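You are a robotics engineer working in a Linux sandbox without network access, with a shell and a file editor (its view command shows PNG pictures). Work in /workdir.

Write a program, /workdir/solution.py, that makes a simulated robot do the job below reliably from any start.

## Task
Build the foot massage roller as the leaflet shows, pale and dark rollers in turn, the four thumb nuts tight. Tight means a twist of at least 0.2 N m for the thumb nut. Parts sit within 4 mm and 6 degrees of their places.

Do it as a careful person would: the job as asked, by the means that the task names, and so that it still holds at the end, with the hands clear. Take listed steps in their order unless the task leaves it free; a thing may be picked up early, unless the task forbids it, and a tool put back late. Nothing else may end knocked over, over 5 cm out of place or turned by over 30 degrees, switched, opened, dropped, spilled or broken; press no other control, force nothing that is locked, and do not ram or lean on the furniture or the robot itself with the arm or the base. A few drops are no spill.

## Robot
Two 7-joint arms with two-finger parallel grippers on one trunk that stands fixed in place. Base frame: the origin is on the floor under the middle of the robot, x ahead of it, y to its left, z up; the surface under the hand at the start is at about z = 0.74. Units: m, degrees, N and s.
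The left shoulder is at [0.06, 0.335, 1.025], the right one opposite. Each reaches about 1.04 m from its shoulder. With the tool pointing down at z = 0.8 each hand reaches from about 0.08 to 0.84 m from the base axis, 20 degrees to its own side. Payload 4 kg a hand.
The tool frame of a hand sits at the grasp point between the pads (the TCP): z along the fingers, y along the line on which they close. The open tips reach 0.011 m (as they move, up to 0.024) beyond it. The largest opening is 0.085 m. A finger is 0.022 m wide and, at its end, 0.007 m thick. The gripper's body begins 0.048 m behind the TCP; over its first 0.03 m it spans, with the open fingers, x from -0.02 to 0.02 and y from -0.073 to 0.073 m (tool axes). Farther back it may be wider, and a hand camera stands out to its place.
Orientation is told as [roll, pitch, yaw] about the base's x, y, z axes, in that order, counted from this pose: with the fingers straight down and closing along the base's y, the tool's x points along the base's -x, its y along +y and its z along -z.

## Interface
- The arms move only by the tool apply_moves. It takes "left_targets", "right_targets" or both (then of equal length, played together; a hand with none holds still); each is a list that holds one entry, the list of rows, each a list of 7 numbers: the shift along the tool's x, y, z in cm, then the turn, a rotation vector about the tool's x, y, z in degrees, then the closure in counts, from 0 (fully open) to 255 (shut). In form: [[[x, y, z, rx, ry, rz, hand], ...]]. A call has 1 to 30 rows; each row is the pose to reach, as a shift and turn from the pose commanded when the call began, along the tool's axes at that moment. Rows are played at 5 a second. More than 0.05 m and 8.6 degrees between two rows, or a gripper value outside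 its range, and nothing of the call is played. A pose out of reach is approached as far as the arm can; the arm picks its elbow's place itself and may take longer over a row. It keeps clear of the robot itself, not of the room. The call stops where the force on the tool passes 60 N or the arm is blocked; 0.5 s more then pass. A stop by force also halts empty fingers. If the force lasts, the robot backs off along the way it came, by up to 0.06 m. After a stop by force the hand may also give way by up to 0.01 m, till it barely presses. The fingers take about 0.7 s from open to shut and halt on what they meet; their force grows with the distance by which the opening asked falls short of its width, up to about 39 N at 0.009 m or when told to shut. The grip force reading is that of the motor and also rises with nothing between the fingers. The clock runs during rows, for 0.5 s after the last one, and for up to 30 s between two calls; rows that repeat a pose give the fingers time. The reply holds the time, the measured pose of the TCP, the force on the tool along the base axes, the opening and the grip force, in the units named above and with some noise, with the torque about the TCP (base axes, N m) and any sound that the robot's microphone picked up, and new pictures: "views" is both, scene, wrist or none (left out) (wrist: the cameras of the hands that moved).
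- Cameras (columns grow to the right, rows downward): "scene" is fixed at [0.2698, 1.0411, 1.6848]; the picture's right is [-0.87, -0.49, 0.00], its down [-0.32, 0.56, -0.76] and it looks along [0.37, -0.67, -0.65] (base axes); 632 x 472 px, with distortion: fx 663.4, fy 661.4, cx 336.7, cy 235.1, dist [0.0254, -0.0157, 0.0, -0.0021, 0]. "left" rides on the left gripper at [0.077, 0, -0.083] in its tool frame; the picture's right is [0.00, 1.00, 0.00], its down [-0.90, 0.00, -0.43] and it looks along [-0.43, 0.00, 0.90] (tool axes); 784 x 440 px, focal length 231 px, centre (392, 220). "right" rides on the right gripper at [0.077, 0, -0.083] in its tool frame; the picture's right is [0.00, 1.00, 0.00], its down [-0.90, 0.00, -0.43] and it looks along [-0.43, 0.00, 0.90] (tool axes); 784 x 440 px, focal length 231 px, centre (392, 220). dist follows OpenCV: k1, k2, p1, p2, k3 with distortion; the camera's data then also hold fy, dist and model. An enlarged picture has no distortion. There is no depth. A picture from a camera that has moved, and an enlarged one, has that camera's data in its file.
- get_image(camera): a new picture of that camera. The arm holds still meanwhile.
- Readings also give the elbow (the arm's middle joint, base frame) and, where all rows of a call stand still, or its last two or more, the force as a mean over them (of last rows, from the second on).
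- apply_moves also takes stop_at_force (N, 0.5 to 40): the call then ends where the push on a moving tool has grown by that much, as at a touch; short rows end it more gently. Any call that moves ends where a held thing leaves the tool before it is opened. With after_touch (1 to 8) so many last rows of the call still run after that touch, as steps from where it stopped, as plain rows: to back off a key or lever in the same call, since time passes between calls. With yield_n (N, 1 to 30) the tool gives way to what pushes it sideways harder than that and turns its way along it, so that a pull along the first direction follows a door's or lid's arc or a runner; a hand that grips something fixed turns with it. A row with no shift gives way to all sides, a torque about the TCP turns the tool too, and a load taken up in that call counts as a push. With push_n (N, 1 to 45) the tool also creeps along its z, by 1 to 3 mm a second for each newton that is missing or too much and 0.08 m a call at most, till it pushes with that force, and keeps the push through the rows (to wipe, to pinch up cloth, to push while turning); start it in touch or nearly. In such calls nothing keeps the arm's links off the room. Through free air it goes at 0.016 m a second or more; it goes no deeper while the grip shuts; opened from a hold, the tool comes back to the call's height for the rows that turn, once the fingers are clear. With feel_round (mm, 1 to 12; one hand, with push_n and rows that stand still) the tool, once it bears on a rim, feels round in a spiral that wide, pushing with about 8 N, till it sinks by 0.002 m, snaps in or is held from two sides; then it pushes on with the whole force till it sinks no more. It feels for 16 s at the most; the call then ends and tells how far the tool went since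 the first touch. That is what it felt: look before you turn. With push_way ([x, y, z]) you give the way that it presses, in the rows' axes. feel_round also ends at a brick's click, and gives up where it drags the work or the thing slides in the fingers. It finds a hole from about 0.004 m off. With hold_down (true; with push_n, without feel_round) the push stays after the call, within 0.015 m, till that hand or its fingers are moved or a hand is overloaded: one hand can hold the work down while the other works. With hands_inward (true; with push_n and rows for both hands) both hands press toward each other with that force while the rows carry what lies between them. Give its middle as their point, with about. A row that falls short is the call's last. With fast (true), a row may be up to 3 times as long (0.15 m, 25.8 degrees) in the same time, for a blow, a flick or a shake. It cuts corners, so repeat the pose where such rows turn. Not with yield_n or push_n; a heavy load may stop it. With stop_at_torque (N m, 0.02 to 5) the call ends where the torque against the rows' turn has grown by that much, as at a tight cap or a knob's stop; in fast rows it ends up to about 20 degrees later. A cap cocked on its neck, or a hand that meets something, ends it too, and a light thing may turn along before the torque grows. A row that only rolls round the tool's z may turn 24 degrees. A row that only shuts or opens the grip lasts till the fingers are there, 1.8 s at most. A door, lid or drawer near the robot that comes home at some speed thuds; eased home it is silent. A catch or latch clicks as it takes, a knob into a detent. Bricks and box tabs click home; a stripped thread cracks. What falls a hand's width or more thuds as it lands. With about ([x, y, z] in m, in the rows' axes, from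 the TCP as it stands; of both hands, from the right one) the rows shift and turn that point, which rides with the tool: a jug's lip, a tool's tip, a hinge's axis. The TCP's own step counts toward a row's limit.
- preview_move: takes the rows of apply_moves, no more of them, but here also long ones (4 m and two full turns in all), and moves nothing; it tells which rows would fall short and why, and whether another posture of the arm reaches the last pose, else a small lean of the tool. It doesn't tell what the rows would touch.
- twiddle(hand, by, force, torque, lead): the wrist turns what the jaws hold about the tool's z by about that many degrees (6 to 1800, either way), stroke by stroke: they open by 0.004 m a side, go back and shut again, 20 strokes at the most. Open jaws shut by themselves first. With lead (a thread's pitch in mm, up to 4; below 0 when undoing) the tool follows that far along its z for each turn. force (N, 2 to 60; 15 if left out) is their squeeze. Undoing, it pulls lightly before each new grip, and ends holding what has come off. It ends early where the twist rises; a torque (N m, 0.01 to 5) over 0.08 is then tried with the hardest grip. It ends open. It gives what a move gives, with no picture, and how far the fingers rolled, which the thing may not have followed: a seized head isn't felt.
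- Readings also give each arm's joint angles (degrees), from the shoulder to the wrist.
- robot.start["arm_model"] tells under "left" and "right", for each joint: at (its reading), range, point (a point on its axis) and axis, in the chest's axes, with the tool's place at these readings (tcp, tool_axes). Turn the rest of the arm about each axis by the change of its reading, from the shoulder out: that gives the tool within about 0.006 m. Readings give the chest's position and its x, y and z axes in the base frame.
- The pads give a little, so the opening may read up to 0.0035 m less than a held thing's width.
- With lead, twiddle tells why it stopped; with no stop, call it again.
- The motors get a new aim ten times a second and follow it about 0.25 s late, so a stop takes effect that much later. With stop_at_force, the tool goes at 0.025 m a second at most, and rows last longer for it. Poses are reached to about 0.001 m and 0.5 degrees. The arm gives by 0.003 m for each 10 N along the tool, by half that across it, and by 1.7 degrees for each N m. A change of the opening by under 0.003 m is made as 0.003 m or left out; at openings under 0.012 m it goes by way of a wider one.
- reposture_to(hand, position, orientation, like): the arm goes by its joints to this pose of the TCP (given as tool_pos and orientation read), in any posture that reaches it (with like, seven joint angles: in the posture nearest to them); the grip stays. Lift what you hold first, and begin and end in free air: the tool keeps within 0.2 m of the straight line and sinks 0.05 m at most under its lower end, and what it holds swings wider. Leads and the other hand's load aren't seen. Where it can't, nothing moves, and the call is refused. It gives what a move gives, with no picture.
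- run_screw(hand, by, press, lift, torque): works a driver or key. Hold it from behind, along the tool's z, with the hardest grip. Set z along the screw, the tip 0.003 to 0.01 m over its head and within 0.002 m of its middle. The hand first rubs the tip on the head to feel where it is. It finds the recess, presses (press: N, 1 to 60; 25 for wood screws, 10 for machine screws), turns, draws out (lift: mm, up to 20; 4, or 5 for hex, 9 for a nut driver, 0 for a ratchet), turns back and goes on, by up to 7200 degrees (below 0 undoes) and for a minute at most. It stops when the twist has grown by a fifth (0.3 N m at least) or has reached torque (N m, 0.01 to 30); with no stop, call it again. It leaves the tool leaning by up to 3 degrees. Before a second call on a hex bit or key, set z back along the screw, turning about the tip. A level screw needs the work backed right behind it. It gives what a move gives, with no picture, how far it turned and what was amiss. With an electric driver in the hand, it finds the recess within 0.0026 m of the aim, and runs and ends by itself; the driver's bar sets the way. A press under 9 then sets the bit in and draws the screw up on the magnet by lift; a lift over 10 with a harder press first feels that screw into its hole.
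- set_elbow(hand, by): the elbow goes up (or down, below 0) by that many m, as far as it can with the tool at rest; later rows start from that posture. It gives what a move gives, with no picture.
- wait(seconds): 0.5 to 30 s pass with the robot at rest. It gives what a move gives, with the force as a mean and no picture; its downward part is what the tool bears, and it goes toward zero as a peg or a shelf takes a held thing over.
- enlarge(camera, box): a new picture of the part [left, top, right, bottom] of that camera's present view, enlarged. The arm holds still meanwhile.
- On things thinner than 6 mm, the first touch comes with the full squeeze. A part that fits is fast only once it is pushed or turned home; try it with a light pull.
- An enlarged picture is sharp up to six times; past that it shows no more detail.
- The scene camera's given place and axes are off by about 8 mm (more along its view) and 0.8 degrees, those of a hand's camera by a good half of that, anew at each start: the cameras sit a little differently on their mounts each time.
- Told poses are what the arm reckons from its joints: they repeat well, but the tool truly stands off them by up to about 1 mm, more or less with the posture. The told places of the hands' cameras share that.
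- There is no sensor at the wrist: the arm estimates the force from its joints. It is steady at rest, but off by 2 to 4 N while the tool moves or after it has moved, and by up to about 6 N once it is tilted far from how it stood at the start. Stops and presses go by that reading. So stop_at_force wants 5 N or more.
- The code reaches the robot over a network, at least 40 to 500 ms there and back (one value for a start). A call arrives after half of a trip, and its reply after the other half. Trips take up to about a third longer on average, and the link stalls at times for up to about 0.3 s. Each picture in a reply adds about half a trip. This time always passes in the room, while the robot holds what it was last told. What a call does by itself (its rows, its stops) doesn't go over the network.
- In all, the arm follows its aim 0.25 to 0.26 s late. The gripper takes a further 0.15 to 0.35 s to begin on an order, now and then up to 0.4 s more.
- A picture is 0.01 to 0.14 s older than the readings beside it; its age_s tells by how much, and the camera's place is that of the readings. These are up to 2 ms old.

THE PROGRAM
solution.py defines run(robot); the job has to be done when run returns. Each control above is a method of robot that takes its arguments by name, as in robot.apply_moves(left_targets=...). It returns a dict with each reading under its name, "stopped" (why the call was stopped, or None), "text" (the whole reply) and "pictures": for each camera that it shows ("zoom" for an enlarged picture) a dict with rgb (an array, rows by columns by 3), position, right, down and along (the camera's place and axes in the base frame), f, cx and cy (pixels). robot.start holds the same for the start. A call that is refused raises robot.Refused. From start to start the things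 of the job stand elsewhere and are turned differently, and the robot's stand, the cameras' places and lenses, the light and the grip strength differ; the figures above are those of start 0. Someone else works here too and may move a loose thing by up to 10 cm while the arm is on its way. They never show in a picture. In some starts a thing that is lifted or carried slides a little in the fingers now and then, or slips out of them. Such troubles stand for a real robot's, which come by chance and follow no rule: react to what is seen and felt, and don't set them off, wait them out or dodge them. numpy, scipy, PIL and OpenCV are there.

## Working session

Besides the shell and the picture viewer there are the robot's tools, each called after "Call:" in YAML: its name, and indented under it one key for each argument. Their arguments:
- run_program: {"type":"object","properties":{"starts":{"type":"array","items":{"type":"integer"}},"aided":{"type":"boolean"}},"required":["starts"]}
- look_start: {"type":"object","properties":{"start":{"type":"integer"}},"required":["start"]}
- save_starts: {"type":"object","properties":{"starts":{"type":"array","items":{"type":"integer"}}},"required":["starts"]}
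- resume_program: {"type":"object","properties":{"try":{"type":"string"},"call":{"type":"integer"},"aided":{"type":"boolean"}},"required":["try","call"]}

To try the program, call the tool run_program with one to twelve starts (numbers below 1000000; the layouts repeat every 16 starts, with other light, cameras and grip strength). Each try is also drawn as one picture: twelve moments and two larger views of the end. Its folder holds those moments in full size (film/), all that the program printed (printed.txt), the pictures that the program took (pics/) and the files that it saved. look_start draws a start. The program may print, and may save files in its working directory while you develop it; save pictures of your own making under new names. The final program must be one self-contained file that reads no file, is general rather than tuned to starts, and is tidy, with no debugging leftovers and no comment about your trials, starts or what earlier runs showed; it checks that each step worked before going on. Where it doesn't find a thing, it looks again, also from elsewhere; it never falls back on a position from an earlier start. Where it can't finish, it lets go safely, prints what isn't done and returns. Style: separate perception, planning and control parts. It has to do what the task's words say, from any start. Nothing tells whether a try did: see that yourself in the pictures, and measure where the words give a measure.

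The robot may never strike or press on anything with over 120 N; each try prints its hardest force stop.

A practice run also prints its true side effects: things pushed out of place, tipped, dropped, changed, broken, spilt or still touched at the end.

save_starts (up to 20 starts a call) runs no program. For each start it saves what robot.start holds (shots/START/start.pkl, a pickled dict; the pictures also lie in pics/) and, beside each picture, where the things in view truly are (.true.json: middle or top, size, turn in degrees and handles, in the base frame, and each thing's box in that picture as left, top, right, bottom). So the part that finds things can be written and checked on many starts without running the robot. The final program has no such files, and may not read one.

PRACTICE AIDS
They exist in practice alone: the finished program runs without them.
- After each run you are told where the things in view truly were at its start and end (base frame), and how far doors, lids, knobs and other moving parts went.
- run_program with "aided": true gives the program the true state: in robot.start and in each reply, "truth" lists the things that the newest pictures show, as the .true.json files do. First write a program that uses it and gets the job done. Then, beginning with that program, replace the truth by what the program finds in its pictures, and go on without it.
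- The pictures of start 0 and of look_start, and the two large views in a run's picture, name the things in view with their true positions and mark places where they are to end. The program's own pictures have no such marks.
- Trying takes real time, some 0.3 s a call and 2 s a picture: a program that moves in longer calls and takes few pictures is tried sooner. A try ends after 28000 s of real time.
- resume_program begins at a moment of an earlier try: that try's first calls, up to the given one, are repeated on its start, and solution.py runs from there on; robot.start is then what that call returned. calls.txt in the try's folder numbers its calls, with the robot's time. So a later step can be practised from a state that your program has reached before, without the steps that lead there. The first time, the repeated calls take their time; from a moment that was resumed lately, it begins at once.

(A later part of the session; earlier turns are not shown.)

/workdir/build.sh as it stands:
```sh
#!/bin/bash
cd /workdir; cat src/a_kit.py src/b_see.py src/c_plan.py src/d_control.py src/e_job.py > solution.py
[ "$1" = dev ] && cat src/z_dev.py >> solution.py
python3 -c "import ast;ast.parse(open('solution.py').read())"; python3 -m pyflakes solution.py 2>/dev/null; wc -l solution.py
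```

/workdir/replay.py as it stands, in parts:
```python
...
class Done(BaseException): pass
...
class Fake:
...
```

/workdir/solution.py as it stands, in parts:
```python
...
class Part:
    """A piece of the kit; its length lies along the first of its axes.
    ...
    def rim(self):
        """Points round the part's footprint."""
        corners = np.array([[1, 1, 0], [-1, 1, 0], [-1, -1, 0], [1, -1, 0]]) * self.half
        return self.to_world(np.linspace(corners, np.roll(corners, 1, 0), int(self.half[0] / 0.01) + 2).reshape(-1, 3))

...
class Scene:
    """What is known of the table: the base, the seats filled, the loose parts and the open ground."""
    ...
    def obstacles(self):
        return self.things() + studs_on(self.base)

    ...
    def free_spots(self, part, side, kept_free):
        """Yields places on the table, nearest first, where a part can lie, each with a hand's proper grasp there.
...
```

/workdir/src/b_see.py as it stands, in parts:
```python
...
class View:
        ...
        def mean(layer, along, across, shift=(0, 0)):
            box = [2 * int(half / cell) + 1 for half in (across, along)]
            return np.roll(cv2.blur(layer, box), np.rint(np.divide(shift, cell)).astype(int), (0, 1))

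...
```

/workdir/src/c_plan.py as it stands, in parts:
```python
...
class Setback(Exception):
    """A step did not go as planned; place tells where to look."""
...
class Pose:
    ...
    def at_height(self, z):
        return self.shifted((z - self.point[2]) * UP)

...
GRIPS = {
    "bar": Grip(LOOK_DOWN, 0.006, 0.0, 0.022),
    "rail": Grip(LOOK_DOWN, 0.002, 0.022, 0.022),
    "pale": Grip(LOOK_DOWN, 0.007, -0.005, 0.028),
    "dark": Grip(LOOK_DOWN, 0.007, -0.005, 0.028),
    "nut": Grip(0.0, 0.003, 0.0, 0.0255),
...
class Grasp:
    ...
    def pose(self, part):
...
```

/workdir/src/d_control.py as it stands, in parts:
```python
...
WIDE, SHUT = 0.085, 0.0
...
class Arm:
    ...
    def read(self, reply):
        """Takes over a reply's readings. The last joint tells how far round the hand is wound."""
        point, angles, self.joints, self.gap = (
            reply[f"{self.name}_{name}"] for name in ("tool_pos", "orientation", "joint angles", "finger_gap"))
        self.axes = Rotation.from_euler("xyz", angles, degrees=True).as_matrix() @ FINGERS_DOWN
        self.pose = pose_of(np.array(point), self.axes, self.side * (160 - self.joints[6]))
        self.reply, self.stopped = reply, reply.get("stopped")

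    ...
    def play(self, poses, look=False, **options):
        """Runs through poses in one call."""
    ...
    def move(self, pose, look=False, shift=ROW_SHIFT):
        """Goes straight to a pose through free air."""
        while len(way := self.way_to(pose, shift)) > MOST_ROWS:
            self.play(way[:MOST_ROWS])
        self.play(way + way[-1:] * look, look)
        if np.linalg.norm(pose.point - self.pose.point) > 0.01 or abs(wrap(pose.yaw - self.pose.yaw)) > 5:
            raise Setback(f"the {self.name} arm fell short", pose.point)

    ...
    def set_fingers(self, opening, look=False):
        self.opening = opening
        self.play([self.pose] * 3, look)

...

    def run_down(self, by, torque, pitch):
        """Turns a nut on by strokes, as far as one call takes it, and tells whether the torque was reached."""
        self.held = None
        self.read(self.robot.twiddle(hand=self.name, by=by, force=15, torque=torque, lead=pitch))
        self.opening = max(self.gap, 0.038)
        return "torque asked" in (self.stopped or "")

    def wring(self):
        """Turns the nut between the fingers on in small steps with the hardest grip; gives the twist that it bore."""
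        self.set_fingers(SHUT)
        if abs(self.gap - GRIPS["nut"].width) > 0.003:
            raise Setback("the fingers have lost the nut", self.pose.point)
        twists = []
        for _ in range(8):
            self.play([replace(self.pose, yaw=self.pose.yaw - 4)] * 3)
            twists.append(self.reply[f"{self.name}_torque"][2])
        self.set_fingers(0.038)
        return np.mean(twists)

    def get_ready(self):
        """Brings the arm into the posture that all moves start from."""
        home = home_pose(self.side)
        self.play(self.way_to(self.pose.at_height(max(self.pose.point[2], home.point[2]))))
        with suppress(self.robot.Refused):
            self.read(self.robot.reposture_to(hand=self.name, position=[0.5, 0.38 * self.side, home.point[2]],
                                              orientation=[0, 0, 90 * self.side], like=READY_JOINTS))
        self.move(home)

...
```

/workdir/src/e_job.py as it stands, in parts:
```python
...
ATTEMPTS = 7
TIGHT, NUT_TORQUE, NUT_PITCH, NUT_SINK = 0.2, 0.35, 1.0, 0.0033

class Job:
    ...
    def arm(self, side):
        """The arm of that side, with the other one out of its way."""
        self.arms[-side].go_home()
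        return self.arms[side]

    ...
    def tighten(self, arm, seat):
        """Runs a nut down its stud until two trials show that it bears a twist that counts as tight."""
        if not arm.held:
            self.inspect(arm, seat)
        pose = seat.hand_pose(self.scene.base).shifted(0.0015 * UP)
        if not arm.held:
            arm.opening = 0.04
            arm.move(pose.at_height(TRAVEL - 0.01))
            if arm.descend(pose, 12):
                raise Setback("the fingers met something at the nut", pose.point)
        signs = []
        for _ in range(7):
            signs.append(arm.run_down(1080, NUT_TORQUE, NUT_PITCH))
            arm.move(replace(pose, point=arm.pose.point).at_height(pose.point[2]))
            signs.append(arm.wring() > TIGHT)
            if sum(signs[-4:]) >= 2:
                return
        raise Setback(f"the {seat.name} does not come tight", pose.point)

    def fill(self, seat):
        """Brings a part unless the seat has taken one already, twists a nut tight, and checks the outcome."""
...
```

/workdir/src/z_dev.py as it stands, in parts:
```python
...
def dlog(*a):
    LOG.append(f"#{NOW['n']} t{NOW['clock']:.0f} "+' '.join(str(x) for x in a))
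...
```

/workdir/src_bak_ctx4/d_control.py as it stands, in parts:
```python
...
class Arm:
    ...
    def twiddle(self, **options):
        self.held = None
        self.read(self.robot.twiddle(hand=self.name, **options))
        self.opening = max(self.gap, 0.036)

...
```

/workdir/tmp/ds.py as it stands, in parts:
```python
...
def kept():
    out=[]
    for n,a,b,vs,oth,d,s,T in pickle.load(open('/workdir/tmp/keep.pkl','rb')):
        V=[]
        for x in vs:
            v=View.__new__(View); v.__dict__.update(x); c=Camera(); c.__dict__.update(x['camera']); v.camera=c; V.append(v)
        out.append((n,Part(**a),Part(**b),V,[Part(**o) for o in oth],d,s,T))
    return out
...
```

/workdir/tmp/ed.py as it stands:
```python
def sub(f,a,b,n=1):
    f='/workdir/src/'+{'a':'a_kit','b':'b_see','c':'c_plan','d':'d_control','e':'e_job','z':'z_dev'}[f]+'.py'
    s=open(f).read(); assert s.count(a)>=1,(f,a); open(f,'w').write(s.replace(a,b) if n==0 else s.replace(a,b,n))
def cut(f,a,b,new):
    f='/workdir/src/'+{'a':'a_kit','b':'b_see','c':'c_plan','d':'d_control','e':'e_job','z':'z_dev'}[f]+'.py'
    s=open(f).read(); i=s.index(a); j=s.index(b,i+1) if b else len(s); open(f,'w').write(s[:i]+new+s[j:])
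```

```bash
cd /workdir && cat src/b_see.py
```

```text
# --------------------------------------------------------------------------------------
# Perception
# --------------------------------------------------------------------------------------

SIDE, END, RIM, HOLE, NOTCH = range(5)
LYING = np.array([0.01, 0.01, 1e-5, 1e-5, 1e-5, 0.1])
ANYHOW = np.array([0.01, 0.01, 0.01, 1e-5, 0.1, 0.1])
TUMBLED = np.array([0.01, 0.01, 1e-5, 1e-5, 1e-5, 0.3])
RESTING = np.array([0.001, 0.001, 1e-5, 1e-5, 1e-5, 0.005])
SEATED = np.array([0.003, 0.003, 0.003, 1e-5, 0.03, 0.03])
LEAST_SUPPORT = {"base": 0.42, "bar": 0.55, "rail": 0.55, "pale": 0.35, "dark": 0.45, "nut": 0.4}
POSTURE_HANDICAP = {UPRIGHT: 0.0, ON_RIM: -0.1, ON_HEAD: 0.18}
MOUNT_DOUBT = np.array([0.004, 0.004, 0.008, 0.008, 0.008, 0.008])


class Camera:
    """What is learnt about a hand camera: its error of mounting, and the table's colour in it."""

    def __init__(self):
        self.error = np.zeros(6)
        self.margin = 0.007
        self.table = None


class View:
    """A picture of a hand camera, with the places of camera and gripper when it was taken."""

    def __init__(self, camera, picture, eye, gripper):
        self.camera, self.told_eye, self.gripper = camera, eye, gripper
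        self.told_axes = Rotation.from_matrix(
            np.column_stack([picture[name] for name in ("right", "down", "along")])).as_matrix()
        self.rgb = cv2.GaussianBlur(picture["rgb"].astype(np.float32), (0, 0), 0.7) + 4
        self.focal, self.middle = picture["f"], np.array([picture["cx"], picture["cy"]]) - 0.5
        self.correct()

    def correct(self):
        """Takes over the camera's error of mounting, and marks what the gripper hides."""
        error = self.camera.error
        self.eye = self.told_eye + self.told_axes @ error[:3]
        self.axes = self.told_axes @ Rotation.from_rotvec(error[3:]).as_matrix()
        self.unhidden = np.ones(self.rgb.shape[:2], np.float32)
        around = self.camera.margin * np.array(list(product((-1, 1), (-1, 1), [0]))) @ self.axes.T
        for block in self.gripper:
            corners = self.project((block[:, None] + around).reshape(-1, 3))
            cv2.fillConvexPoly(self.unhidden, cv2.convexHull(corners.astype(np.int32)), 0)

    def depth(self, points):
        return np.maximum((points - self.eye) @ self.axes[:, 2], 1e-3)

    def project(self, points):
        flat = (points - self.eye) @ self.axes[:, :2]
        return flat / self.depth(points)[..., None] * self.focal + self.middle

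    def colours(self, pixels):
        return cv2.remap(self.rgb, np.clip(pixels, -9, 999).astype(np.float32), None,
                         cv2.INTER_LINEAR, borderMode=cv2.BORDER_REPLICATE)

    def shows(self, pixels):
        return cv2.remap(self.unhidden, np.clip(pixels, -9, 999).astype(np.float32), None,
                         cv2.INTER_NEAREST) > 0

    def tones(self, colours):
        """How much redder, yellower and lighter than the table the colours are."""
        red, green, blue = np.moveaxis(np.log(colours / self.camera.table), -1, 0)
        return red - green, green - blue, green


def floor_plan(middle, half, cell, z):
    """A level grid of points."""
    xs, ys = (np.arange(m - h, m + h, cell) for m, h in zip(middle, half))
    return np.stack(np.broadcast_arrays(xs[:, None], ys[None], z), -1)


def table_colour(views):
    """The table's colour: the least red of the common colours in front of the robot."""
    grid = floor_plan((0.72, 0.0), (0.15, 0.5), 0.005, TABLE)
    colours = np.vstack([view.colours(view.project(grid))[view.shows(view.project(grid))] for view in views])
    redness = np.log(colours[:, 0] / colours[:, 1])
    return np.median(colours[redness < np.percentile(redness, 10) + 0.1], 0)


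def ramp(values, zero, one):
    return np.clip((values - zero) / (one - zero), 0, 1)


def likeness(kind, red, yellow, light):
    """How well tones suit a kind of thing, from 0 to 1."""
    if kind == "table":
        return ramp(red, 0.24, 0.16) * ramp(yellow, 0.32, 0.22) * ramp(light, -1.9, -1.7)
    if kind == "assembly":
        return 1 - likeness("table", red, yellow, light)
    if kind == "rail":
        return ramp(red, 0.47, 0.56) * ramp(yellow, 0.6, 0.45)
    if kind == "dark":
        return ramp(red, 0.20, 0.30) * ramp(light, -0.3, -0.5) * ramp(yellow + 0.1 * light, 0.13, 0.03)
    if kind == "nut":
        return np.maximum(ramp(yellow, 0.35, 0.5), ramp(light, 0.55, 0.7))
    return ramp(red, 0.18, 0.27) * ramp(red, 0.60, 0.50) * ramp(yellow, 0.55, 0.4) * ramp(yellow, -0.05, 0.03)


def edge(points, tangent, face, other_face, radius, sort):
    """Rows that tell a rounded edge: the core's points, their tangent and the two faces that meet there."""
    columns = np.broadcast_arrays(points, tangent, face, other_face)
    return np.hstack([*columns, np.tile([radius, sort], (len(columns[0]), 1))])


def line(middle, way, half):
    return middle + np.outer(np.linspace(-half, half, max(int(half / 0.002), 4) + 2)[1:-1], way)


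def ring(axis, count=24):
    """Radial and tangent directions round an axis."""
    angles = np.arange(count)[:, None] * 2 * np.pi / count
    radial = np.cos(angles) * np.roll(axis, 1) + np.sin(angles) * np.roll(axis, 2)
    return radial, np.cross(axis, radial)


def box_edges(half, radius):
    core = half - radius
    return [edge(line(core * (s * np.roll(way, 1) + t * np.roll(way, 2)), way, core @ way),
                 way, s * np.roll(way, 1), t * np.roll(way, 2), radius, SIDE if way[0] else END)
            for way, s, t in product(np.eye(3), (-1, 1), (-1, 1))]


def hole_edge(middle, radius):
    radial, tangent = ring(UP, 16)
    return edge(middle + radius * radial, tangent, UP, -radial, 0.0, HOLE)


def notch_edges(top):
    return [edge(line(top + (notch + s * 0.0058) * X, Y, 0.010), Y, UP, -s * X, 0.0, NOTCH)
            for notch, s in product(NOTCHES, (-1, 1))]


def nut_edges(posture):
    """The edges of a nut, which is a knurled disc on a narrower collar."""
    if posture == ON_RIM:
        radial, tangent = ring(X, 32)
        edges = [edge(x * X + radius * radial, tangent, np.sign(x) * X, radial, 0.0, RIM if x == -0.007 else SIDE)
                 for x, radius in ((0.0068, 0.0126), (-0.003, 0.0126), (-0.007, 0.0086))]
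        edges += [edge(-0.007 * X + 0.0086 * radial, tangent, radial, -X, 0.0, SIDE)]
        return edges + [edge(line(0.002 * X, X, 0.005), X, UP, s * Y, 0.0127, RIM) for s in (-1, 1)]
    radial, tangent = ring(UP, 32)
    rims = ((0.0065, 0.0126),) if posture == UPRIGHT else ((0.003, 0.0126), (0.007, 0.0086))
    return [edge(z * UP + radius * radial, tangent, UP, radial, 0.0, RIM) for z, radius in rims] + [hole_edge(0.007 * UP, 0.0025)]


@cache
def edge_model(kind, posture):
    """All edges of a kind of part that can show in a picture, in its own axes."""
    half = HALF[kind]
    top = half[2] * UP
    if kind == "base":
        edges = box_edges(half + [0.0001, 0.0002, 0.0], 0.003)
    elif kind in ROLLERS:
        radial, tangent = ring(X, 48)
        edges = [edge(s * 0.0438 * X + 0.0105 * radial, tangent, radial, s * X, 0.0035, END) for s in (-1, 1)]
        edges += [edge(line(0, X, 0.043), X, UP, s * Y, 0.013, RIM) for s in (-1, 1)]
    elif kind == "nut":
        edges = nut_edges(posture)
    elif kind == "rail":
        edges = box_edges(half + [0.0001, -0.0001, 0.0], 0.0015)
    else:
        box = np.vstack(box_edges(half - [0.0003, 0.0, 0.0], 0.0005))
        edges = [box[(np.abs(box[:, :1] - NOTCHES).min(1) > 0.009) | (box[:, 2] < 0)], *notch_edges(top)]
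    if kind in BEAMS:
        edges += [hole_edge(top + s * STUD_X * X, 0.0037) for s in (-1, 1)]
    return np.vstack(edges)


def behind(points, eye, part, others):
    """Which points of a part the others hide from the eye, or nearly."""
    hidden = np.zeros(len(points), bool)
    for other in (other for other in others if other is not part):
        start = other.to_local(eye)
        ray = other.to_local(points) - start + 1e-12
        ends = (np.array([-1, 1])[:, None, None] * (other.half + [0.002, 0.002, 0.0]) - start) / ray
        enters, leaves = ends.min(0).max(1), ends.max(0).min(1)
        hidden |= (enters < leaves) & (enters < 0.99) & (leaves > 0)
    return hidden


def outline(part, view, others):
    """The points of a part's edges that a view should show, their outward normals and their sorts."""
    model = edge_model(part.kind, part.posture)
    points, tangent, face, other_face = np.split(model[:, :12], 4, axis=1)
    radius, sort = model[:, 12:].T
    sight = part.to_local(view.eye) - points
    two_sided = (sort == RIM) | (sort == HOLE)
    normals = unit(np.cross(tangent, sight))
    normals *= np.sign(dot(normals, other_face + face * ~two_sided[:, None]))[:, None]
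    shown = np.where(two_sided, dot(face, sight) > 0, (dot(face, sight) > 0) != (dot(other_face, sight) > 0))
    points = part.to_world(points + normals * radius[:, None])
    shown &= view.shows(view.project(points)[None])[0] & (dot(unit(points - view.eye), view.axes[:, 2]) > 0.45)
    shown[shown] = ~behind(points[shown], view.eye, part, others)
    return points[shown], normals[shown] @ part.axes.T, sort[shown]


def in_sight(part, view, others):
    return len(outline(part, view, others)[0]) > 24


def find_edges(view, kind, pixels, across, sorts, span):
    """Searches across an outline for the edge in the picture: its offset in pixels, and a weight for it."""
    steps = np.arange(-np.ceil(span) - 3, np.ceil(span) + 3.1, 0.5)
    places = pixels[:, None] + across[:, None] * steps[:, None]
    sideways = 1.5 * across[:, None, ::-1] * [1, -1]
    profile = sum(view.colours(places + side * sideways) for side in (-1, 0, 1)) / 3
    inside, outside = profile[:, :-10], profile[:, 10:]
    slope = cv2.GaussianBlur(profile[:, 6:-4] - profile[:, 4:-6], (7, 1), 1.2)
    slope /= np.linalg.norm(profile.mean(1), axis=1)[:, None, None]
    backdrop = unit(outside)
    lighter = dot(slope, backdrop)
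    hue = np.linalg.norm(slope - lighter[..., None] * backdrop, axis=2)
    on_table = likeness("table", *view.tones(outside)) > 0.5
    if kind == "base":
        strength = hue * on_table
    else:
        strength = np.where((sorts >= HOLE)[:, None], -0.4 * lighter, np.hypot(hue, 0.25 * lighter))
    strength *= (likeness("table", *view.tones(inside)) < 0.5) | (view.tones(inside)[2] > 0.55)
    strength *= view.shows(places[:, :-10]) & view.shows(places[:, 10:])
    before, here, after = strength[:, :-2], strength[:, 1:-1], strength[:, 2:]
    peaks = here * ((here >= before) & (here >= after) & (before > 0) & (after > 0))
    best = np.argmax(peaks * np.exp(-0.7 * (steps[6:-6] / span) ** 2), 1)
    before, here, after, peak, clear = (a[np.arange(len(best)), best] for a in (before, here, after, peaks, on_table[:, 1:-1]))
    offset = steps[6:-6][best] + 0.25 * np.clip((after - before) / (2 * here - before - after + 1e-9), -1, 1)
    return offset, ramp(peak, 0.008, 0.025) * np.where(clear | (sorts >= HOLE), 1.0, 0.5)


def edge_terms(part, view, others, search):
    """Along a part's outline: sorts of edge, offsets to the picture, weights, and slopes by part and by camera."""
    points, normals, sorts = outline(part, view, others)
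    if len(points) < 4:
        return sorts[:0], np.zeros(0), np.zeros(0), np.zeros((0, 6)), np.zeros((0, 6))
    pixels, scale = view.project(points), view.focal / view.depth(points)
    across = unit(normals @ view.axes[:, :2])
    span = np.clip(search * np.median(scale), 2.0, 24.0)
    offsets, weights = find_edges(view, part.kind, pixels, across, sorts, span)
    weights /= 1 + (offsets / max(span / 3, 0.6)) ** 2
    slopes = np.column_stack([across, -dot(across, pixels - view.middle) / view.focal]) @ view.axes.T * scale[:, None]
    by_part = np.hstack([slopes @ part.axes, np.cross(points - part.centre, slopes) @ part.axes])
    by_camera = -np.hstack([slopes @ view.axes, np.cross(points - view.eye, slopes) @ view.axes])
    return sorts, offsets, weights, by_part, by_camera


def fit(parts, views, others=(), doubt=LYING, search=0.008, calibrate=False):
    """Shifts and turns parts, within the doubt on each of their axes, until their outlines lie on the views' edges.

    With calibrate, the error of the views' camera is found along with them.
    """
    camera = views[0].camera
    doubts = np.concatenate([MOUNT_DOUBT] + [doubt] * len(parts))
    gone = np.concatenate([camera.error * calibrate, np.zeros(6 * len(parts))])
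    for share in (1, 1, 0.6, 0.4, 0.25, 0.15, 0.1, 0.0):
        normal, pull = np.diag(doubts ** -2.0), -gone / doubts ** 2
        for (index, part), view in product(enumerate(parts, 1), views):
            _, offsets, weights, by_part, by_camera = edge_terms(part, view, others, search * share)
            slopes, columns = np.hstack([by_camera * calibrate, by_part]), np.r_[0:6, 6 * index:6 * index + 6]
            normal[np.ix_(columns, columns)] += slopes.T * weights @ slopes
            pull[columns] += slopes.T @ (weights * offsets)
        step = np.linalg.solve(normal, pull)
        gone += step
        for part, change in zip(parts, step[6:].reshape(-1, 6)):
            part.centre = part.to_world(change[:3])
            part.axes = part.axes @ Rotation.from_rotvec(change[3:]).as_matrix()
        if calibrate:
            camera.error = gone[:6].copy()
            for view in views:
                view.correct()


def support(part, views, others=()):
    """The share of a part's outline that the views bear out; the edges that fix it lengthwise count on their own."""
    terms = [edge_terms(part, view, others, 0.0) for view in views]
    sorts, offsets, weights = (np.concatenate([term[i] for term in terms]) for i in range(3))
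    met = (np.abs(offsets) < 1.2) & (weights > 0.1)
    lengthwise = met[sorts == (HOLE if part.kind == "bar" else END)]
    return min(met.sum() / max(len(met), 12), lengthwise.mean() + 0.2 if len(lengthwise) >= 4 else 1.0)


def top_view(kind, views, grid, cell):
    """How much each cell of a grid looks like a kind of part from all sides, and whether it was seen."""
    least, seen = np.ones(grid.shape[:2], np.float32), np.zeros(grid.shape[:2], bool)
    for view in views:
        pixels = view.project(grid)
        shown = view.shows(pixels) & (unit(view.eye - grid)[..., 2] > 0.6)
        like = cv2.GaussianBlur(likeness(kind, *view.tones(view.colours(pixels))).astype(np.float32), (0, 0), 0.002 / cell)
        least = np.where(shown, np.minimum(least, like), least)
        seen |= shown
    return least * seen, seen


def ribbing(views, grid, cell):
    """The fine ups and downs of lightness on wood, from the view that looks most steeply on each cell."""
    best, steepest = np.zeros(grid.shape[:2], np.float32), np.zeros(grid.shape[:2])
    for view in views:
        pixels = view.project(grid)
        steep = unit(view.eye - grid)[..., 2] * view.shows(pixels)
        light = view.tones(view.colours(pixels))[2].astype(np.float32)
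        ripple = np.clip(light - cv2.GaussianBlur(light, (0, 0), 0.003 / cell), -0.1, 0.1) * 10
        best, steepest = np.where(steep > steepest, ripple, best), np.maximum(steep, steepest)
    return best


def candidates(kind, views, middle, radius, lift=0.0, look=None):
    """Likely places of parts of a kind that lie at some height within a radius, best first."""
    length, width, height = HALF[kind]
    cell = 0.0015 if kind == "pale" else 0.002
    z = lying(kind, 0, 0, 0, lift).centre[2] + height * (0.8 if kind in ROLLERS else 1.0)
    grid = floor_plan(middle, np.add(radius, length + 0.02), cell, z)
    like, seen = top_view(look or kind, views, grid, cell)
    layers = np.dstack([like, seen] + ([like * ribbing(views, grid, cell)] if kind == "pale" else [])).astype(np.float32)
    size, found = np.array(grid.shape[:2]) * cell / 2, []
    for yaw in [0] if kind == "nut" else range(-90, 90, 3 if length > 0.1 else 6):
        axes = spin(yaw)[:2, :2]
        local = floor_plan((0, 0), np.abs(axes.T) @ size, cell, 0.0)[..., :2]
        places = local @ axes.T + middle[:2]
        turned = cv2.remap(layers, ((places - grid[0, 0, :2]) / cell)[..., ::-1].astype(np.float32), None, cv2.INTER_LINEAR)

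        def mean(layer, along, across, shift=(0, 0)):
            box = [2 * int(half / cell) + 1 for half in (across, along)]
            return np.roll(cv2.blur(layer, box), np.rint(np.divide(shift, cell)).astype(int), (0, 1))

        def share(*box):
            sums = mean(turned[..., :2], *box)
            return sums[..., 0] / (sums[..., 1] + 0.1)

        ends = 0.3 * sum(share(0.003, width, (s * (length + 0.006), 0)) for s in (-1, 1))
        if kind == "pale":
            phase = local[..., :1] * 2 * np.pi * 6 / length - [0, np.pi / 2]
            waves = (turned[..., 2:] * np.cos(phase)).astype(np.float32)
            score = 2 * np.linalg.norm(mean(waves, length, width - 0.003), axis=2) * (1 - ends)
        else:
            sides = [share(length, 0.003, (0, s * (width + 0.006))) for s in (-1, 1)]
            score = share(length - 0.002, width - 0.002) - np.maximum(*sides) - ends
        score *= (np.abs(places - middle[:2]) < radius).all(2)
        peaks = (score == cv2.dilate(score, np.ones((15, 15)))) & (score > 0.2)
        found += [(value, *place, yaw) for value, place in zip(score[peaks], places[peaks])]
    kept = []
    for value, x, y, yaw in sorted(found, reverse=True):
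        part = lying(kind, x, y, yaw, lift)
        if not any(part.overlaps(other) for other in kept):
            kept.append(part)
    return kept[:8]


def looks_right(part, views, others=()):
    """Whether a part's top has the colour of its kind, and a pale roller its ribs, in the view that shows it best."""
    length, width, height = part.half
    if part.round:
        local = ring(UP)[0] * 0.007 + height * UP
    else:
        local = np.vstack([line(0.9 * height * UP + s * 0.4 * width * Y, X, length) for s in (-1, 0, 1)])
        local = np.vstack([local + 0.0013 * step * X for step in (-1, 0, 1)])
    points = part.to_world(local)
    sights = [view.shows(view.project(points)[None])[0] & ~behind(points, view.eye, part, others) for view in views]
    view, shown = max(zip(views, sights), key=lambda pair: pair[1].sum() * unit(pair[0].eye - part.centre)[2])
    if shown.mean() < 0.2:
        return False
    tones = view.tones(view.colours(view.project(points[shown])[None])[0])
    if part.kind == "pale":
        waves = np.exp(2j * np.pi * local[shown, 0] * 6 / length)
        if abs(((tones[2] - tones[2].mean()) * waves).mean()) < 0.025:
            return False
    return likeness(part.kind, *tones).mean() > (0.25 if part.posture == ON_RIM else 0.5)


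def track(part, views, others, doubt=LYING, search=0.006):
    """Fits a part to the views if they show it near its place, and tells whether they do."""
    trial, others = replace(part), [other for other in others if other is not part]
    fit([trial], views, others, doubt, search)
    share = support(trial, views, others)
    plain = part.kind == "base" or (share > 0.7 and part.kind not in ROLLERS)
    if share < LEAST_SUPPORT[part.kind] or not (plain or looks_right(trial, views, others)):
        return False
    part.centre, part.axes = trial.centre, trial.axes
    return True


def spill(part, views):
    """The share of a part's edges that would lie over bare table in the views, were the part a little smaller."""
    points = part.to_world(0.92 * edge_model(part.kind, part.posture)[:, :3])
    tones = [view.tones(view.colours(view.project(points)[None])) for view in views]
    return np.mean([likeness("table", red, yellow, light) * (light < 0.5) for red, yellow, light in tones])


def tell_posture(nut, views, others):
    """Gives a nut the posture that the views bear out best. From close by it mirrors too much to tell a rim."""
    others = [other for other in others if other is not nut]
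    afar = np.linalg.norm(views[0].eye - nut.centre) > 0.16
    ways = [(0, UPRIGHT), (0, ON_HEAD)] + [(yaw, ON_RIM) for yaw in range(0, 360, 30) if afar]
    trials = [lying("nut", *nut.centre[:2], yaw, nut.foot - TABLE, posture) for yaw, posture in ways]
    for trial in trials:
        fit([trial], views, others, TUMBLED, 0.006)
    best = max(trials, key=lambda trial: support(trial, views, others) - 2 * afar * spill(trial, views)
               + POSTURE_HANDICAP[trial.posture] + 0.06 * (trial.posture == nut.posture))
    if afar or nut.round:
        nut.centre, nut.axes, nut.posture = best.centre, best.axes, best.posture


def picture_shift(part, moved, view):
    """By how many pixels the fore end of a part's top shifts in a view when the part moves."""
    end = part.half * [0.88, 0.0, 1.0]
    return np.linalg.norm(view.project(moved.to_world(end)) - view.project(part.to_world(end)))


def nearest(views, part):
    return sorted(views, key=lambda view: np.linalg.norm(view.eye - part.centre))[:4]


def is_new(part, things, eye):
    """Whether a part is none of the known things, nor the double of one along the line of sight."""
    return not any(part.overlaps(thing) or (thing.kind == part.kind and behind(thing.centre[None], eye, thing, [part])[0])
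                   for thing in things)


def discover(kind, views, middle, radius, known):
    """Yields the loose parts of a kind within a radius that are not among the things known so far."""
    levels = (CRADLE_LIFT, 0.0) if kind in ROLLERS else (0.0,)
    for lift in (levels[0], 0.018, 0.038, 0.058):
        for part in candidates(kind, views, middle, radius, lift):
            close = nearest(views, part)
            if not is_new(part, known(), close[0].eye):
                continue
            if kind == "nut":
                tell_posture(part, close, known())
            if not (track(part, close, known(), ANYHOW, 0.010) and looks_right(part, close, known())):
                continue
            level = min((lying(kind, *part.centre[:2], part.yaw, lift, part.posture) for lift in levels),
                        key=lambda lain: abs(lain.centre[2] - part.centre[2]))
            if abs(level.foot - part.foot) + abs(level.top - part.top) < 0.010 and track(level, close, known()):
                part = level
            borne = part.foot < TABLE + 0.013 or any(thing.kind != "nut" and thing.spacing(part) < 0 for thing in known())
            if borne and is_new(part, known(), close[0].eye):
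                yield part


def bare_table(views, grid):
    """Which cells of a grid some view shows as bare table."""
    bare = np.zeros(grid.shape[:2], bool)
    for view in views:
        pixels = view.project(grid)
        red, yellow, light = view.tones(view.colours(pixels))
        bare |= view.shows(pixels) & (red < 0.1) & (yellow < 0.25) & (light > -1.2)
    return bare
```

```bash
cd /workdir && cat src/z_dev.py replay.py tmp/ed.py tmp/resume.py tmp/t26.py
```

```text
# ---- development logging (not part of the final program)
import pickle, time, traceback, sys
np.set_printoptions(precision=1, suppress=True, linewidth=170)
NAME={'roller base':'base','notched bar':'bar','top rail':'rail','ribbed roller':'pale','studded roller':'dark','thumb nut':'nut'}
LOG=[]; REC=[]; NOW={'clock':0,'truth':[], 'n':0}
def dlog(*a):
    LOG.append(f"#{NOW['n']} t{NOW['clock']:.0f} "+' '.join(str(x) for x in a))
def pack(r):
    r=dict(r); r['pictures']={k:{**p,'rgb':cv2.imencode('.png',p['rgb'])[1]} for k,p in (r.get('pictures') or {}).items()}; return r
class Spy:
    def __init__(s,robot): s.r=robot; s.start=robot.start; s.Refused=robot.Refused; s.live=type(robot).__name__!='Fake'; REC.append(('start',{},pack(robot.start)))
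    def __getattr__(s,name):
        def call(**k):
            try: r=getattr(s.r,name)(**k)
            except s.Refused as e: REC.append((name,k,str(e))); dlog('REFUSED',name,e); raise
            NOW['n']+=1; NOW['clock']=r.get('clock',NOW['clock'])
            if r.get('pictures') and 'truth' in r: NOW['truth']=r['truth']
            if s.live: REC.append((name,k,pack(r)))
            o={a:b for a,b in k.items() if 'targets' not in a and a not in('views','push_way')}
            if (o and name!='reposture_to') or r.get('stopped'):
                h='left' if ('left_targets' in k or k.get('hand')=='left') else 'right'
                extra=[l for l in r['text'].split('\n') if any(w in l for w in('rolled','strokes','sound','felt','since the first'))]
                dlog('   ',name[:7],o,'z',r[h+'_tool_pos'][2],'F',r[h+'_wrist_force'],'gap',r[h+'_finger_gap'],(r.get('stopped') or '')[:60],*extra)
            return r
        return call
def true_of(p):
    T=[t for t in NOW['truth'] if NAME.get(t['name'])==p.kind]
    if not T: return ''
    t=min(T,key=lambda t:np.linalg.norm(t['centre']-p.centre)); d=(p.centre-t['centre'])*1000
    if p.kind=='base': d[2]=0
    return f"err{d} dyaw {0 if p.kind=='nut' else wrap(p.yaw-t['yaw']+(90 if p.kind in ROLLERS else 0),180):.1f} truetilt {t['tilt']}"
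_track=track
def track(part,views,others,doubt=LYING,search=0.006):
    was=replace(part); ok=_track(part,views,others,doubt,search); who=sys._getframe(1).f_code.co_name
    if who=='confirm': who=sys._getframe(2).f_code.co_name
    oth=[o for o in others if o is not part]; q=part
    if not ok: q=replace(part); fit([q],views,oth,doubt,search)
    if ok or who!='discover': dlog(' ',who,part.kind,'ok' if ok else 'FAIL',(q.centre*1000),f'tilt {q.tilt:.1f} sup {support(q,views,oth):.2f} moved',was.to_local(q.centre)*1000,f'px {picture_shift(was,q,views[0]):.1f}',true_of(q))
    return ok
def _wrap(cls,name,after=None):
    f=getattr(cls,name)
    def g(self,*a,**k):
        if not after: dlog(name,*[getattr(x,'name',None) or (f'{x.kind}{x.centre*1000} {x.yaw:.0f}' if isinstance(x,Part) else x if isinstance(x,(Grasp,Setback)) else '') for x in a])
        r=f(self,*a,**k)
        if after: dlog('  ',name,after(self,r,*a))
        return r
    setattr(cls,name,g)
for n in ('fill','pick','put_down','recover','draw_base','survey'): _wrap(Job,n)
_wrap(Arm,'settle',lambda s,r,p,*a:f'{(s.pose.point-p.point)*1000} {s.pose.yaw-p.yaw:.2f}')
_wrap(Job,'set_nut',lambda s,r,arm,t,y:f'held {arm.held.centre*1000} foot {arm.load.foot:.4f}')
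_wring=Arm.wring
def wring(s):
    n=len(REC); r=_wring(s); dlog('   wring',f'{r:.2f}',[x[2][s.name+'_torque'][2] for x in REC[n:]],'grip',max([x[2][s.name+'_gripper_force'] for x in REC[n:]],default=0)); return r
Arm.wring=wring
_tell=tell_posture
def tell_posture(nut,views,others):
    was=nut.posture; _tell(nut,views,others)
    if was or nut.posture: dlog('   posture',was,'->',nut.posture,nut.centre*1000,f'{nut.yaw:.0f}',true_of(nut))
_run=run
def run(robot):
    t=time.process_time()
    try: _run(Spy(robot))
    except BaseException: traceback.print_exc(file=sys.stdout)
    print(f"clock {NOW['clock']:.0f} calls {NOW['n']} cpu {time.process_time()-t:.0f}")
    if type(robot).__name__!='Fake':
        open('log.txt','w').write('\n'.join(LOG)+'\n'); pickle.dump(REC,open('rec.pkl','wb'))
"""python3 replay.py runs/NNN [stop_call] : replays recorded replies through solution.py"""
import sys,pickle,cv2,numpy as np
class Done(BaseException): pass
def unpack(r):
    r=dict(r); r['pictures']={k:{**p,'rgb':cv2.imdecode(p['rgb'],1)} for k,p in r['pictures'].items()}; return r
class Fake:
    replay=True
    class Refused(Exception): pass
    def __init__(s,d,stop=10**9): s.R=pickle.load(open(d+'/rec.pkl','rb')); s.start=unpack(s.R[0][2]); s.i=0; s.stop=stop
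    def __getattr__(s,n):
        def f(**k):
            s.i+=1
            if s.i>=len(s.R) or s.i>s.stop or s.R[s.i][0]!=n: raise Done(s.i)
            if isinstance(s.R[s.i][2],str): raise s.Refused(s.R[s.i][2])
            return unpack(s.R[s.i][2])
        return f
def sub(f,a,b,n=1):
    f='/workdir/src/'+{'a':'a_kit','b':'b_see','c':'c_plan','d':'d_control','e':'e_job','z':'z_dev'}[f]+'.py'
    s=open(f).read(); assert s.count(a)>=1,(f,a); open(f,'w').write(s.replace(a,b) if n==0 else s.replace(a,b,n))
def cut(f,a,b,new):
    f='/workdir/src/'+{'a':'a_kit','b':'b_see','c':'c_plan','d':'d_control','e':'e_job','z':'z_dev'}[f]+'.py'
    s=open(f).read(); i=s.index(a); j=s.index(b,i+1) if b else len(s); open(f,'w').write(s[:i]+new+s[j:])
"""resume.py run call : appends to solution.py the job's state at that call (a 'fill' or 'recover' line of log.txt)"""
import sys,base64,zlib; sys.path.insert(0,'/workdir')
from replay import *
import os
run,N=sys.argv[1],int(sys.argv[2]); f=f'/workdir/{run}/snap{N}.txt'
if not os.path.exists(f):
    G={'__name__':'sol'}; exec(open(f'/workdir/{run}/solution.py').read(),G); snap={}
    def hook(name):
        f0=getattr(G['Job'],name)
        def g(self,*a):
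            if G['NOW']['n']==N and not snap:
                s=self.scene; P=lambda p:p and dict(vars(p))
                snap.update(base=P(s.base),filled=[x.name for x in s.filled],loose=[P(p) for p in s.loose],cradles=[P(p) for p in s.cradles],room=s.room,
                  arms={k:dict(camera=dict(vars(v.camera)),place=v.camera_place,opening=v.opening,held=P(v.held)) for k,v in self.arms.items()},setback=(str(a[0]),a[0].place) if name=='recover' else None)
                raise Done()
            return f0(self,*a)
        setattr(G['Job'],name,g)
    hook('fill'); hook('recover')
    import io,contextlib
    with contextlib.redirect_stdout(io.StringIO()): G['run'](Fake(f'/workdir/{run}',N))
    assert snap; open(f,'w').write(base64.b64encode(zlib.compress(pickle.dumps(snap))).decode())
open('/workdir/solution.py','a').write(f'''
import base64,zlib
SNAP=pickle.loads(zlib.decompress(base64.b64decode("{open(f).read()}")))
def _arm_init(self,robot,side):
    a=SNAP['arms'][side]; self.robot,self.side,self.name=robot,side,"left" if side==LEFT else "right"
    self.camera=Camera(); vars(self.camera).update(a['camera']); self.held=a['held'] and Part(**a['held']); self.opening=a['opening']; self.held_width=a['held'] and GRIPS[self.held.kind].width; self.camera_place=a['place']; self.read(robot.start)
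Arm.__init__=_arm_init; Arm.get_ready=lambda s:None
_survey=Job.survey
def _first(self,*a,**k):
    Job.survey=_survey; self.calibrated=True; s=self.scene; s.base=SNAP['base'] and Part(**SNAP['base']); s.filled=[x for x in SEATS if x.name in SNAP['filled']]
    s.loose=[Part(**p) for p in SNAP['loose']]; s.cradles=[Part(**p) for p in SNAP['cradles']]; s.room=SNAP['room']
    if SNAP['setback']: self.recover(Setback(*SNAP['setback']))
Job.survey=_first
''')
import pickle,collections,glob,re,sys,numpy as np
for run in sorted(glob.glob(sys.argv[1])):
    R=[r for r in pickle.load(open(run+'/rec.pkl','rb')) if not isinstance(r[2],str)]
    out=[];k=0;last=None; up=[];idle=[];loose=[]
    for n,r in enumerate(R):
        if r[0]=='twiddle':
            s=r[1]['hand']; p=tuple(np.round(r[2][s+'_tool_pos'][:2],1))+(s,round(r[2][s+'_tool_pos'][0]>.65))
            k=k+1 if p[2:]==last else 1; last=p[2:]
            if k==1: out.append('|')
            seq=[x[2] for x in R[n+1:n+20]]; g=np.array([x[s+'_finger_gap'] for x in seq])*1000; t=np.array([x[s+'_torque'][2] for x in seq])
            i=np.argmax(g<27); j=i+np.argmax(g[i:]>27); G=g[i:j]; T=t[i:j]
            rise=(G-np.minimum.accumulate(G)).max(); out.append(f"{'T' if r[2].get('stopped') else ''}{rise:.1f}")
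            if s=='left':
                idle+=[t[i-1],t[j]]; grip=seq[i+1][s+'_gripper_force']
                if k>2: up+=[T[m] for m in range(1,len(G)) if G[m]>G[m-1]]
                else: loose+=list(T[1:])
    if out: print(run[-3:],f'grip {grip:.0f} idle {np.mean(idle):.2f} loose {np.mean(loose):.2f} rising {np.mean(up):.2f}({len(up)})',' '.join(out))
```

```bash
cd /workdir/tmp && cat > e1.py <<'EOF'
from ed import *
cut('d','    def run_down(','    def get_ready(','''    def run_down(self, by, torque, pitch):
        """Turns a nut on by strokes, as far as one call takes it or until it bears the torque."""
        self.held = None
        self.read(self.robot.twiddle(hand=self.name, by=by, force=15, torque=torque, lead=pitch))
        self.opening = max(self.gap, 0.038)

    def wring(self):
        """Turns a nut on with the hardest grip, and tells whether it stood so fast that its knurls forced the fingers apart.

        That takes more twist than counts as tight, and is told more surely than the torque.
        """
        self.set_fingers(SHUT)
        if abs(self.gap - GRIPS["nut"].width) > 0.003:
            raise Setback("the fingers have lost the nut", self.pose.point)
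        gaps = []
        for _ in range(12):
            self.play([replace(self.pose, yaw=self.pose.yaw - 5)] * 2)
            gaps.append(self.gap)
        self.set_fingers(0.038)
        return (gaps - np.minimum.accumulate(gaps)).max() > 0.0003

''')
cut('e','        signs = []\n','        raise Setback(f"the {seat.name} does not come tight"','''        for _ in range(7):
            arm.run_down(1080, NUT_TORQUE, NUT_PITCH)
            for _ in range(2):
                arm.move(replace(pose, point=arm.pose.point).at_height(pose.point[2]))
                if not arm.wring():
                    break
            else:
                return
''')
sub('e','"""Runs a nut down its stud until two trials show that it bears a twist that counts as tight."""','"""Runs a nut down its stud until it stands fast in two hard turns on end."""')
sub('e','TIGHT, NUT_TORQUE, NUT_PITCH, NUT_SINK = 0.2, 0.35, 1.0, 0.0033','NUT_TORQUE, NUT_PITCH, NUT_SINK = 0.35, 1.0, 0.0033')
sub('z',"dlog('   wring',f'{r:.2f}',[x[2][s.name+'_torque'][2] for x in REC[n:]],","dlog('   wring',r,' '.join(f\"{x[2][s.name+'_finger_gap']*1000:.1f}\" for x in REC[n:]),'T',f\"{np.mean([x[2][s.name+'_torque'][2] for x in REC[n+1:-1]] or [0]):.2f}\",")
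EOF
python3 e1.py && cd .. && ./build.sh dev && grep -v "^#[0-9]* t[0-9]*     " runs/023_start171/log.txt | cut -c1-190 | tail -40; cat runs/023_start171/printed.txt
```

```text
1633 solution.py
#92 t241   review dark ok [ 615.5 -330.3  762. ] tilt 0.0 sup 0.71 moved [-0.   0.7  0. ] px 0.3 err[-0.5 -0.3  0. ] dyaw -0.4 truetilt 0
#92 t241   review dark ok [ 641.  -285.4  762. ] tilt 0.0 sup 0.85 moved [ 0.   0.2 -0. ] px 0.1 err[1.  1.6 0. ] dyaw 1.1 truetilt 0
#92 t241   review nut ok [560.3 250.2 747. ] tilt 0.0 sup 0.93 moved [-0. -0. -0.] px 0.0 err[ 0.3  0.2 -0. ] dyaw 0.0 truetilt 0
#92 t241   review nut ok [ 570.7 -110.1  747. ] tilt 0.0 sup 1.00 moved [ 0. -0.  0.] px 0.0 err[-0.3 -0.1  0. ] dyaw 0.0 truetilt 0
#92 t241   review nut ok [ 561.  -159.6  747. ] tilt 0.0 sup 0.93 moved [0. 0. 0.] px 0.0 err[-0.   0.4  0. ] dyaw 0.0 truetilt 0
#92 t241   review nut ok [659.5  49.9 747. ] tilt 0.0 sup 0.98 moved [ 0.  0. -0.] px 0.0 err[-0.5 -0.1 -0. ] dyaw 0.0 truetilt 0
#92 t241 pick nut[659.5  49.9 747. ] 0 Grasp(side=1, yaw=np.float64(120.0), pitch=0.0, shift=0.0, spare=0.014)
#94 t252   pick nut ok [659.4  49.3 747. ] tilt 0.0 sup 1.00 moved [-0.1 -0.6  0. ] px 0.7 err[-0.6 -0.7 -0. ] dyaw 0.0 truetilt 0
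#95 t254   pick nut ok [659.8  49.5 747. ] tilt 0.0 sup 0.98 moved [0.4 0.2 0. ] px 0.7 err[-0.2 -0.5 -0. ] dyaw 0.0 truetilt 0
#96 t255   pick nut ok [659.4  49.5 747. ] tilt 0.0 sup 1.00 moved [-0.4 -0.  -0. ] px 0.9 err[-0.6 -0.5 -0. ] dyaw 0.0 truetilt 0
#96 t255    settle [ 0.  -0.1 -0.2] -0.00
#97 t257   pick nut ok [659.4  49.3 747. ] tilt 0.0 sup 0.91 moved [ 0.1 -0.1 -0. ] px 0.3 err[-0.6 -0.7 -0. ] dyaw 0.0 truetilt 0
#97 t257 put_down left  
#97 t257 recover there is no free place on the table
#98 t288 put_down left 
#100 t290   check_load nut ok [660.2  50.4 759.1] tilt 0.3 sup 0.89 moved [-0.1 -0.1  0.2] px 0.5 err[ 0.2 -0.6  0.1] dyaw 0.0 truetilt 0
#103 t296 survey
#112 t317   find_base base ok [779.9  67.5 750. ] tilt 0.0 sup 0.98 moved [0.1 0.1 0. ] px 0.2 err[-0.1 -0.5  0. ] dyaw -0.0 truetilt 0
#112 t317   review bar ok [739.9 265.9 755. ] tilt 0.0 sup 0.94 moved [ 0.  -0.1 -0. ] px 0.1 err[-1.1 -1.1 -0. ] dyaw -0.1 truetilt 0
#112 t317   review bar ok [695.9 315.  755. ] tilt 0.0 sup 0.93 moved [ 0.1 -0.1 -0. ] px 0.1 err[-0.1 -1.   0. ] dyaw -0.2 truetilt 0
#112 t317   review rail ok [803.8 442.8 746. ] tilt 0.0 sup 0.87 moved [ 0.  -0.2 -0. ] px 0.1 err[-1.2 -1.2 -0. ] dyaw 0.2 truetilt 0
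#112 t317   review rail ok [741.  379.3 746. ] tilt 0.0 sup 0.97 moved [ 0.  -0.2 -0. ] px 0.1 err[-1.  -0.7 -0. ] dyaw -0.1 truetilt 0
#112 t317   review pale ok [ 664.6 -243.2  762. ] tilt 0.0 sup 0.79 moved [ 0.1 -0.2  0. ] px 0.1 err[-0.4 -0.2  0. ] dyaw 0.9 truetilt 0
#112 t317   review pale ok [ 689.2 -199.6  762. ] tilt 0.0 sup 0.74 moved [ 0.1 -0.1  0. ] px 0.5 err[-0.8  0.4  0. ] dyaw 0.0 truetilt 0
#112 t317   review pale ok [ 713.9 -155.8  762. ] tilt 0.0 sup 0.78 moved [-0.  -0.4  0. ] px 0.2 err[-0.1  0.2  0. ] dyaw 0.4 truetilt 0
#112 t317   review dark ok [ 615.3 -330.5  762. ] tilt 0.0 sup 0.73 moved [-0.  -0.3  0. ] px 0.0 err[-0.7 -0.5  0. ] dyaw -0.0 truetilt 0
#112 t317   review dark ok [ 640.9 -285.6  762. ] tilt 0.0 sup 0.79 moved [ 0.  -0.2  0. ] px 0.1 err[0.9 1.4 0. ] dyaw 1.0 truetilt 0
#112 t317   review nut ok [560.4 250.  747. ] tilt 0.0 sup 0.95 moved [-0. -0. -0.] px 0.0 err[ 0.4 -0.  -0. ] dyaw 0.0 truetilt 0
#112 t317   review nut ok [ 570.8 -110.   747. ] tilt 0.0 sup 1.00 moved [ 0. -0. -0.] px 0.0 err[-0.2  0.  -0. ] dyaw 0.0 truetilt 0
#112 t317   review nut ok [ 561.  -159.8  747. ] tilt 0.0 sup 0.95 moved [-0. -0. -0.] px 0.0 err[-0.   0.2  0. ] dyaw 0.0 truetilt 0
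#112 t317   review nut ok [660.2  49.6 747. ] tilt 0.0 sup 0.95 moved [-0.  0. -0.] px 0.0 err[ 0.2  0.6 -0. ] dyaw 0.0 truetilt 0
#112 t317 pick nut[660.2  49.6 747. ] 0 Grasp(side=1, yaw=np.float64(120.0), pitch=0.0, shift=0.0, spare=0.014)
#114 t328   pick nut ok [659.7  49.1 747. ] tilt 0.0 sup 1.00 moved [-0.5 -0.5  0. ] px 0.8 err[-0.3  0.1 -0. ] dyaw 0.0 truetilt 0
#115 t330   pick nut ok [659.8  49.4 747. ] tilt 0.0 sup 0.98 moved [0.2 0.4 0. ] px 0.7 err[-0.2  0.4 -0. ] dyaw 0.0 truetilt 0
#116 t332   pick nut ok [659.9  49.1 747. ] tilt 0.0 sup 1.00 moved [ 0.1 -0.3 -0. ] px 0.5 err[-0.1  0.1 -0. ] dyaw 0.0 truetilt 0
#119 t335    settle [-0.  -0.5 -0.4] 0.20
#120 t336   pick nut ok [659.6  48.9 747. ] tilt 0.0 sup 0.91 moved [ 0.  -0.3 -0. ] px 0.7 err[-0.4 -0.1 -0. ] dyaw 0.0 truetilt 1
#120 t336 put_down left  
#121 t367 put_down left 
#123 t370   check_load nut ok [659.7  50.  759. ] tilt 0.7 sup 0.91 moved [ 0. -0.  0.] px 0.1 err[-0.3  0.   0. ] dyaw 0.0 truetilt 1
far bar: the nut part is not where it was
far bar: there is no free place on the table
far bar: there is no free place on the table
far bar: there is no free place on the table
Not done: far bar, near bar, pale roller in notch 1, pale roller in notch 3, pale roller in notch 5, dark roller in notch 2, dark roller in notch 4, far rail, near rail, far left nut, near left nut, far right nut, near right nut.
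clock 377 calls 127 cpu 147
```

```bash
cd /workdir && cat > tmp/t27.py <<'EOF'
import sys,io,contextlib; sys.path.insert(0,'/workdir')
from replay import *
run='runs/023_start171'
G={'__name__':'sol'}; exec(open(f'/workdir/{run}/solution.py').read(),G)
S={}
f0=G['Job'].place_to_lay
def g(self,arm,taker,kept):
    if G['NOW']['n']>=80:
        S.update(job=self,arm=arm,taker=taker,kept=kept); raise Done()
    return f0(self,arm,taker,kept)
G['Job'].place_to_lay=g
with contextlib.redirect_stdout(io.StringIO()): G['run'](Fake(run,200))
print(G['NOW']['n'])
sc=S['job'].scene; P=lambda p:p and dict(vars(p))
pickle.dump(dict(base=P(sc.base),loose=[P(p) for p in sc.loose],cradles=[P(p) for p in sc.cradles],room=sc.room,load=P(S['arm'].load),kept=[P(k) for k in S['kept']],taker=S['taker']),open('tmp/s171.pkl','wb'))
import matplotlib; matplotlib.use('Agg'); import matplotlib.pyplot as plt
plt.figure(figsize=(11,5)); M,E=sc.MIDDLE,sc.EXTENT
plt.imshow(np.minimum(sc.room,0.06),extent=[M[1]-E[1],M[1]+E[1],M[0]-E[0],M[0]+E[0]],origin='lower')
for t in sc.obstacles()+list(S['kept'])+[S['arm'].load]:
    r=t.rim(); plt.plot(r[:,1],r[:,0],'r.',ms=1.5)
plt.gca().invert_xaxis(); plt.tight_layout(); plt.savefig('tmp/a.png',dpi=90)
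EOF
time python3 tmp/t27.py; grep -E "pick [a-z]+\[|put_down|recover|draw_base" runs/023_start171/log.txt | cut -c1-160
```

```text
97
#28 t66 pick nut[577.2 164.1 747. ] 0 Grasp(side=1, yaw=np.float64(120.0), pitch=0.0, shift=0.0, spare=0.014)
#32 t99 put_down left  
#36 t105 pick nut[579.2   3.2 747. ] 0 Grasp(side=-1, yaw=np.float64(-120.0), pitch=0.0, shift=0.0, spare=0.014)
#40 t114 recover the nut part is not where it was
#46 t127 pick nut[565.8 -77.5 747. ] -0 Grasp(side=-1, yaw=np.float64(-120.0), pitch=0.0, shift=0.0, spare=0.014)
#54 t145 put_down right  
#58 t151 pick nut[606.8  88.2 747. ] -0 Grasp(side=1, yaw=np.float64(120.0), pitch=0.0, shift=0.0, spare=0.014)
#67 t166 put_down left  
#71 t173 pick nut[660.8  47.2 747. ] 0 Grasp(side=1, yaw=np.float64(120.0), pitch=0.0, shift=0.0, spare=0.014)
#77 t184 put_down left  
#77 t184 recover there is no free place on the table
#78 t215 put_down left 
#92 t241 pick nut[659.5  49.9 747. ] 0 Grasp(side=1, yaw=np.float64(120.0), pitch=0.0, shift=0.0, spare=0.014)
#97 t257 put_down left  
#97 t257 recover there is no free place on the table
#98 t288 put_down left 
#112 t317 pick nut[660.2  49.6 747. ] 0 Grasp(side=1, yaw=np.float64(120.0), pitch=0.0, shift=0.0, spare=0.014)
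#120 t336 put_down left  
#121 t367 put_down left Traceback (most recent call last):
  File "/workdir/tmp/t27.py", line 16, in <module>
    import matplotlib; matplotlib.use('Agg'); import matplotlib.pyplot as plt
    ^^^^^^^^^^^^^^^^^
ModuleNotFoundError: No module named 'matplotlib'

real	1m3.285s
user	1m3.771s
sys	0m0.791s
```

```bash
cd /workdir && cat > tmp/plan.py <<'EOF'
import sys,pickle,cv2,numpy as np
G={'__name__':'sol'}; exec(open('/workdir/solution.py').read(),G); globals().update({k:v for k,v in G.items() if not k.startswith('__')})
def load(f):
    S=pickle.load(open(f,'rb')); sc=Scene(); sc.base=Part(**S['base']); sc.loose=[Part(**p) for p in S['loose']]; sc.cradles=[Part(**p) for p in S['cradles']]; sc.room=S['room']
    return sc,S
def draw(sc,extra=(),dots=(),out='/workdir/tmp/a.png'):
    k=4; im=cv2.cvtColor((np.minimum(sc.room,0.06)/0.06*120).astype(np.uint8),cv2.COLOR_GRAY2BGR); im=cv2.resize(im,None,fx=k,fy=k,interpolation=0)
    px=lambda p:((np.asarray(p)[...,:2]-sc.MIDDLE+sc.EXTENT)/sc.CELL*k)[...,::-1].astype(np.int32)
    for t,c in [(t,(0,0,255)) for t in sc.obstacles()]+[(t,(255,150,0)) for t in extra]: cv2.polylines(im,[px(t.rim())],True,c,1)
    for p in dots: cv2.circle(im,tuple(map(int,px(p))),2,(0,255,0),-1)
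    cv2.imwrite(out,im[::-1,::-1])
EOF
cat > tmp/t28.py <<'EOF'
from plan import *
import time
sc,S=load('/workdir/tmp/s171.pkl'); load_=Part(**S['load']); kept=[Part(**k) for k in S['kept']]
t=time.time(); spots=[s.centre for s,g in sc.free_spots(load_,S['taker'],kept)]; print(len(spots),time.time()-t,S['taker'], kept[-1].centre)
draw(sc,kept+[load_],spots)
EOF
cd tmp && python3 t28.py
```

```text
476 33.06096291542053 -1 [0.6 0.1 0.8]
```

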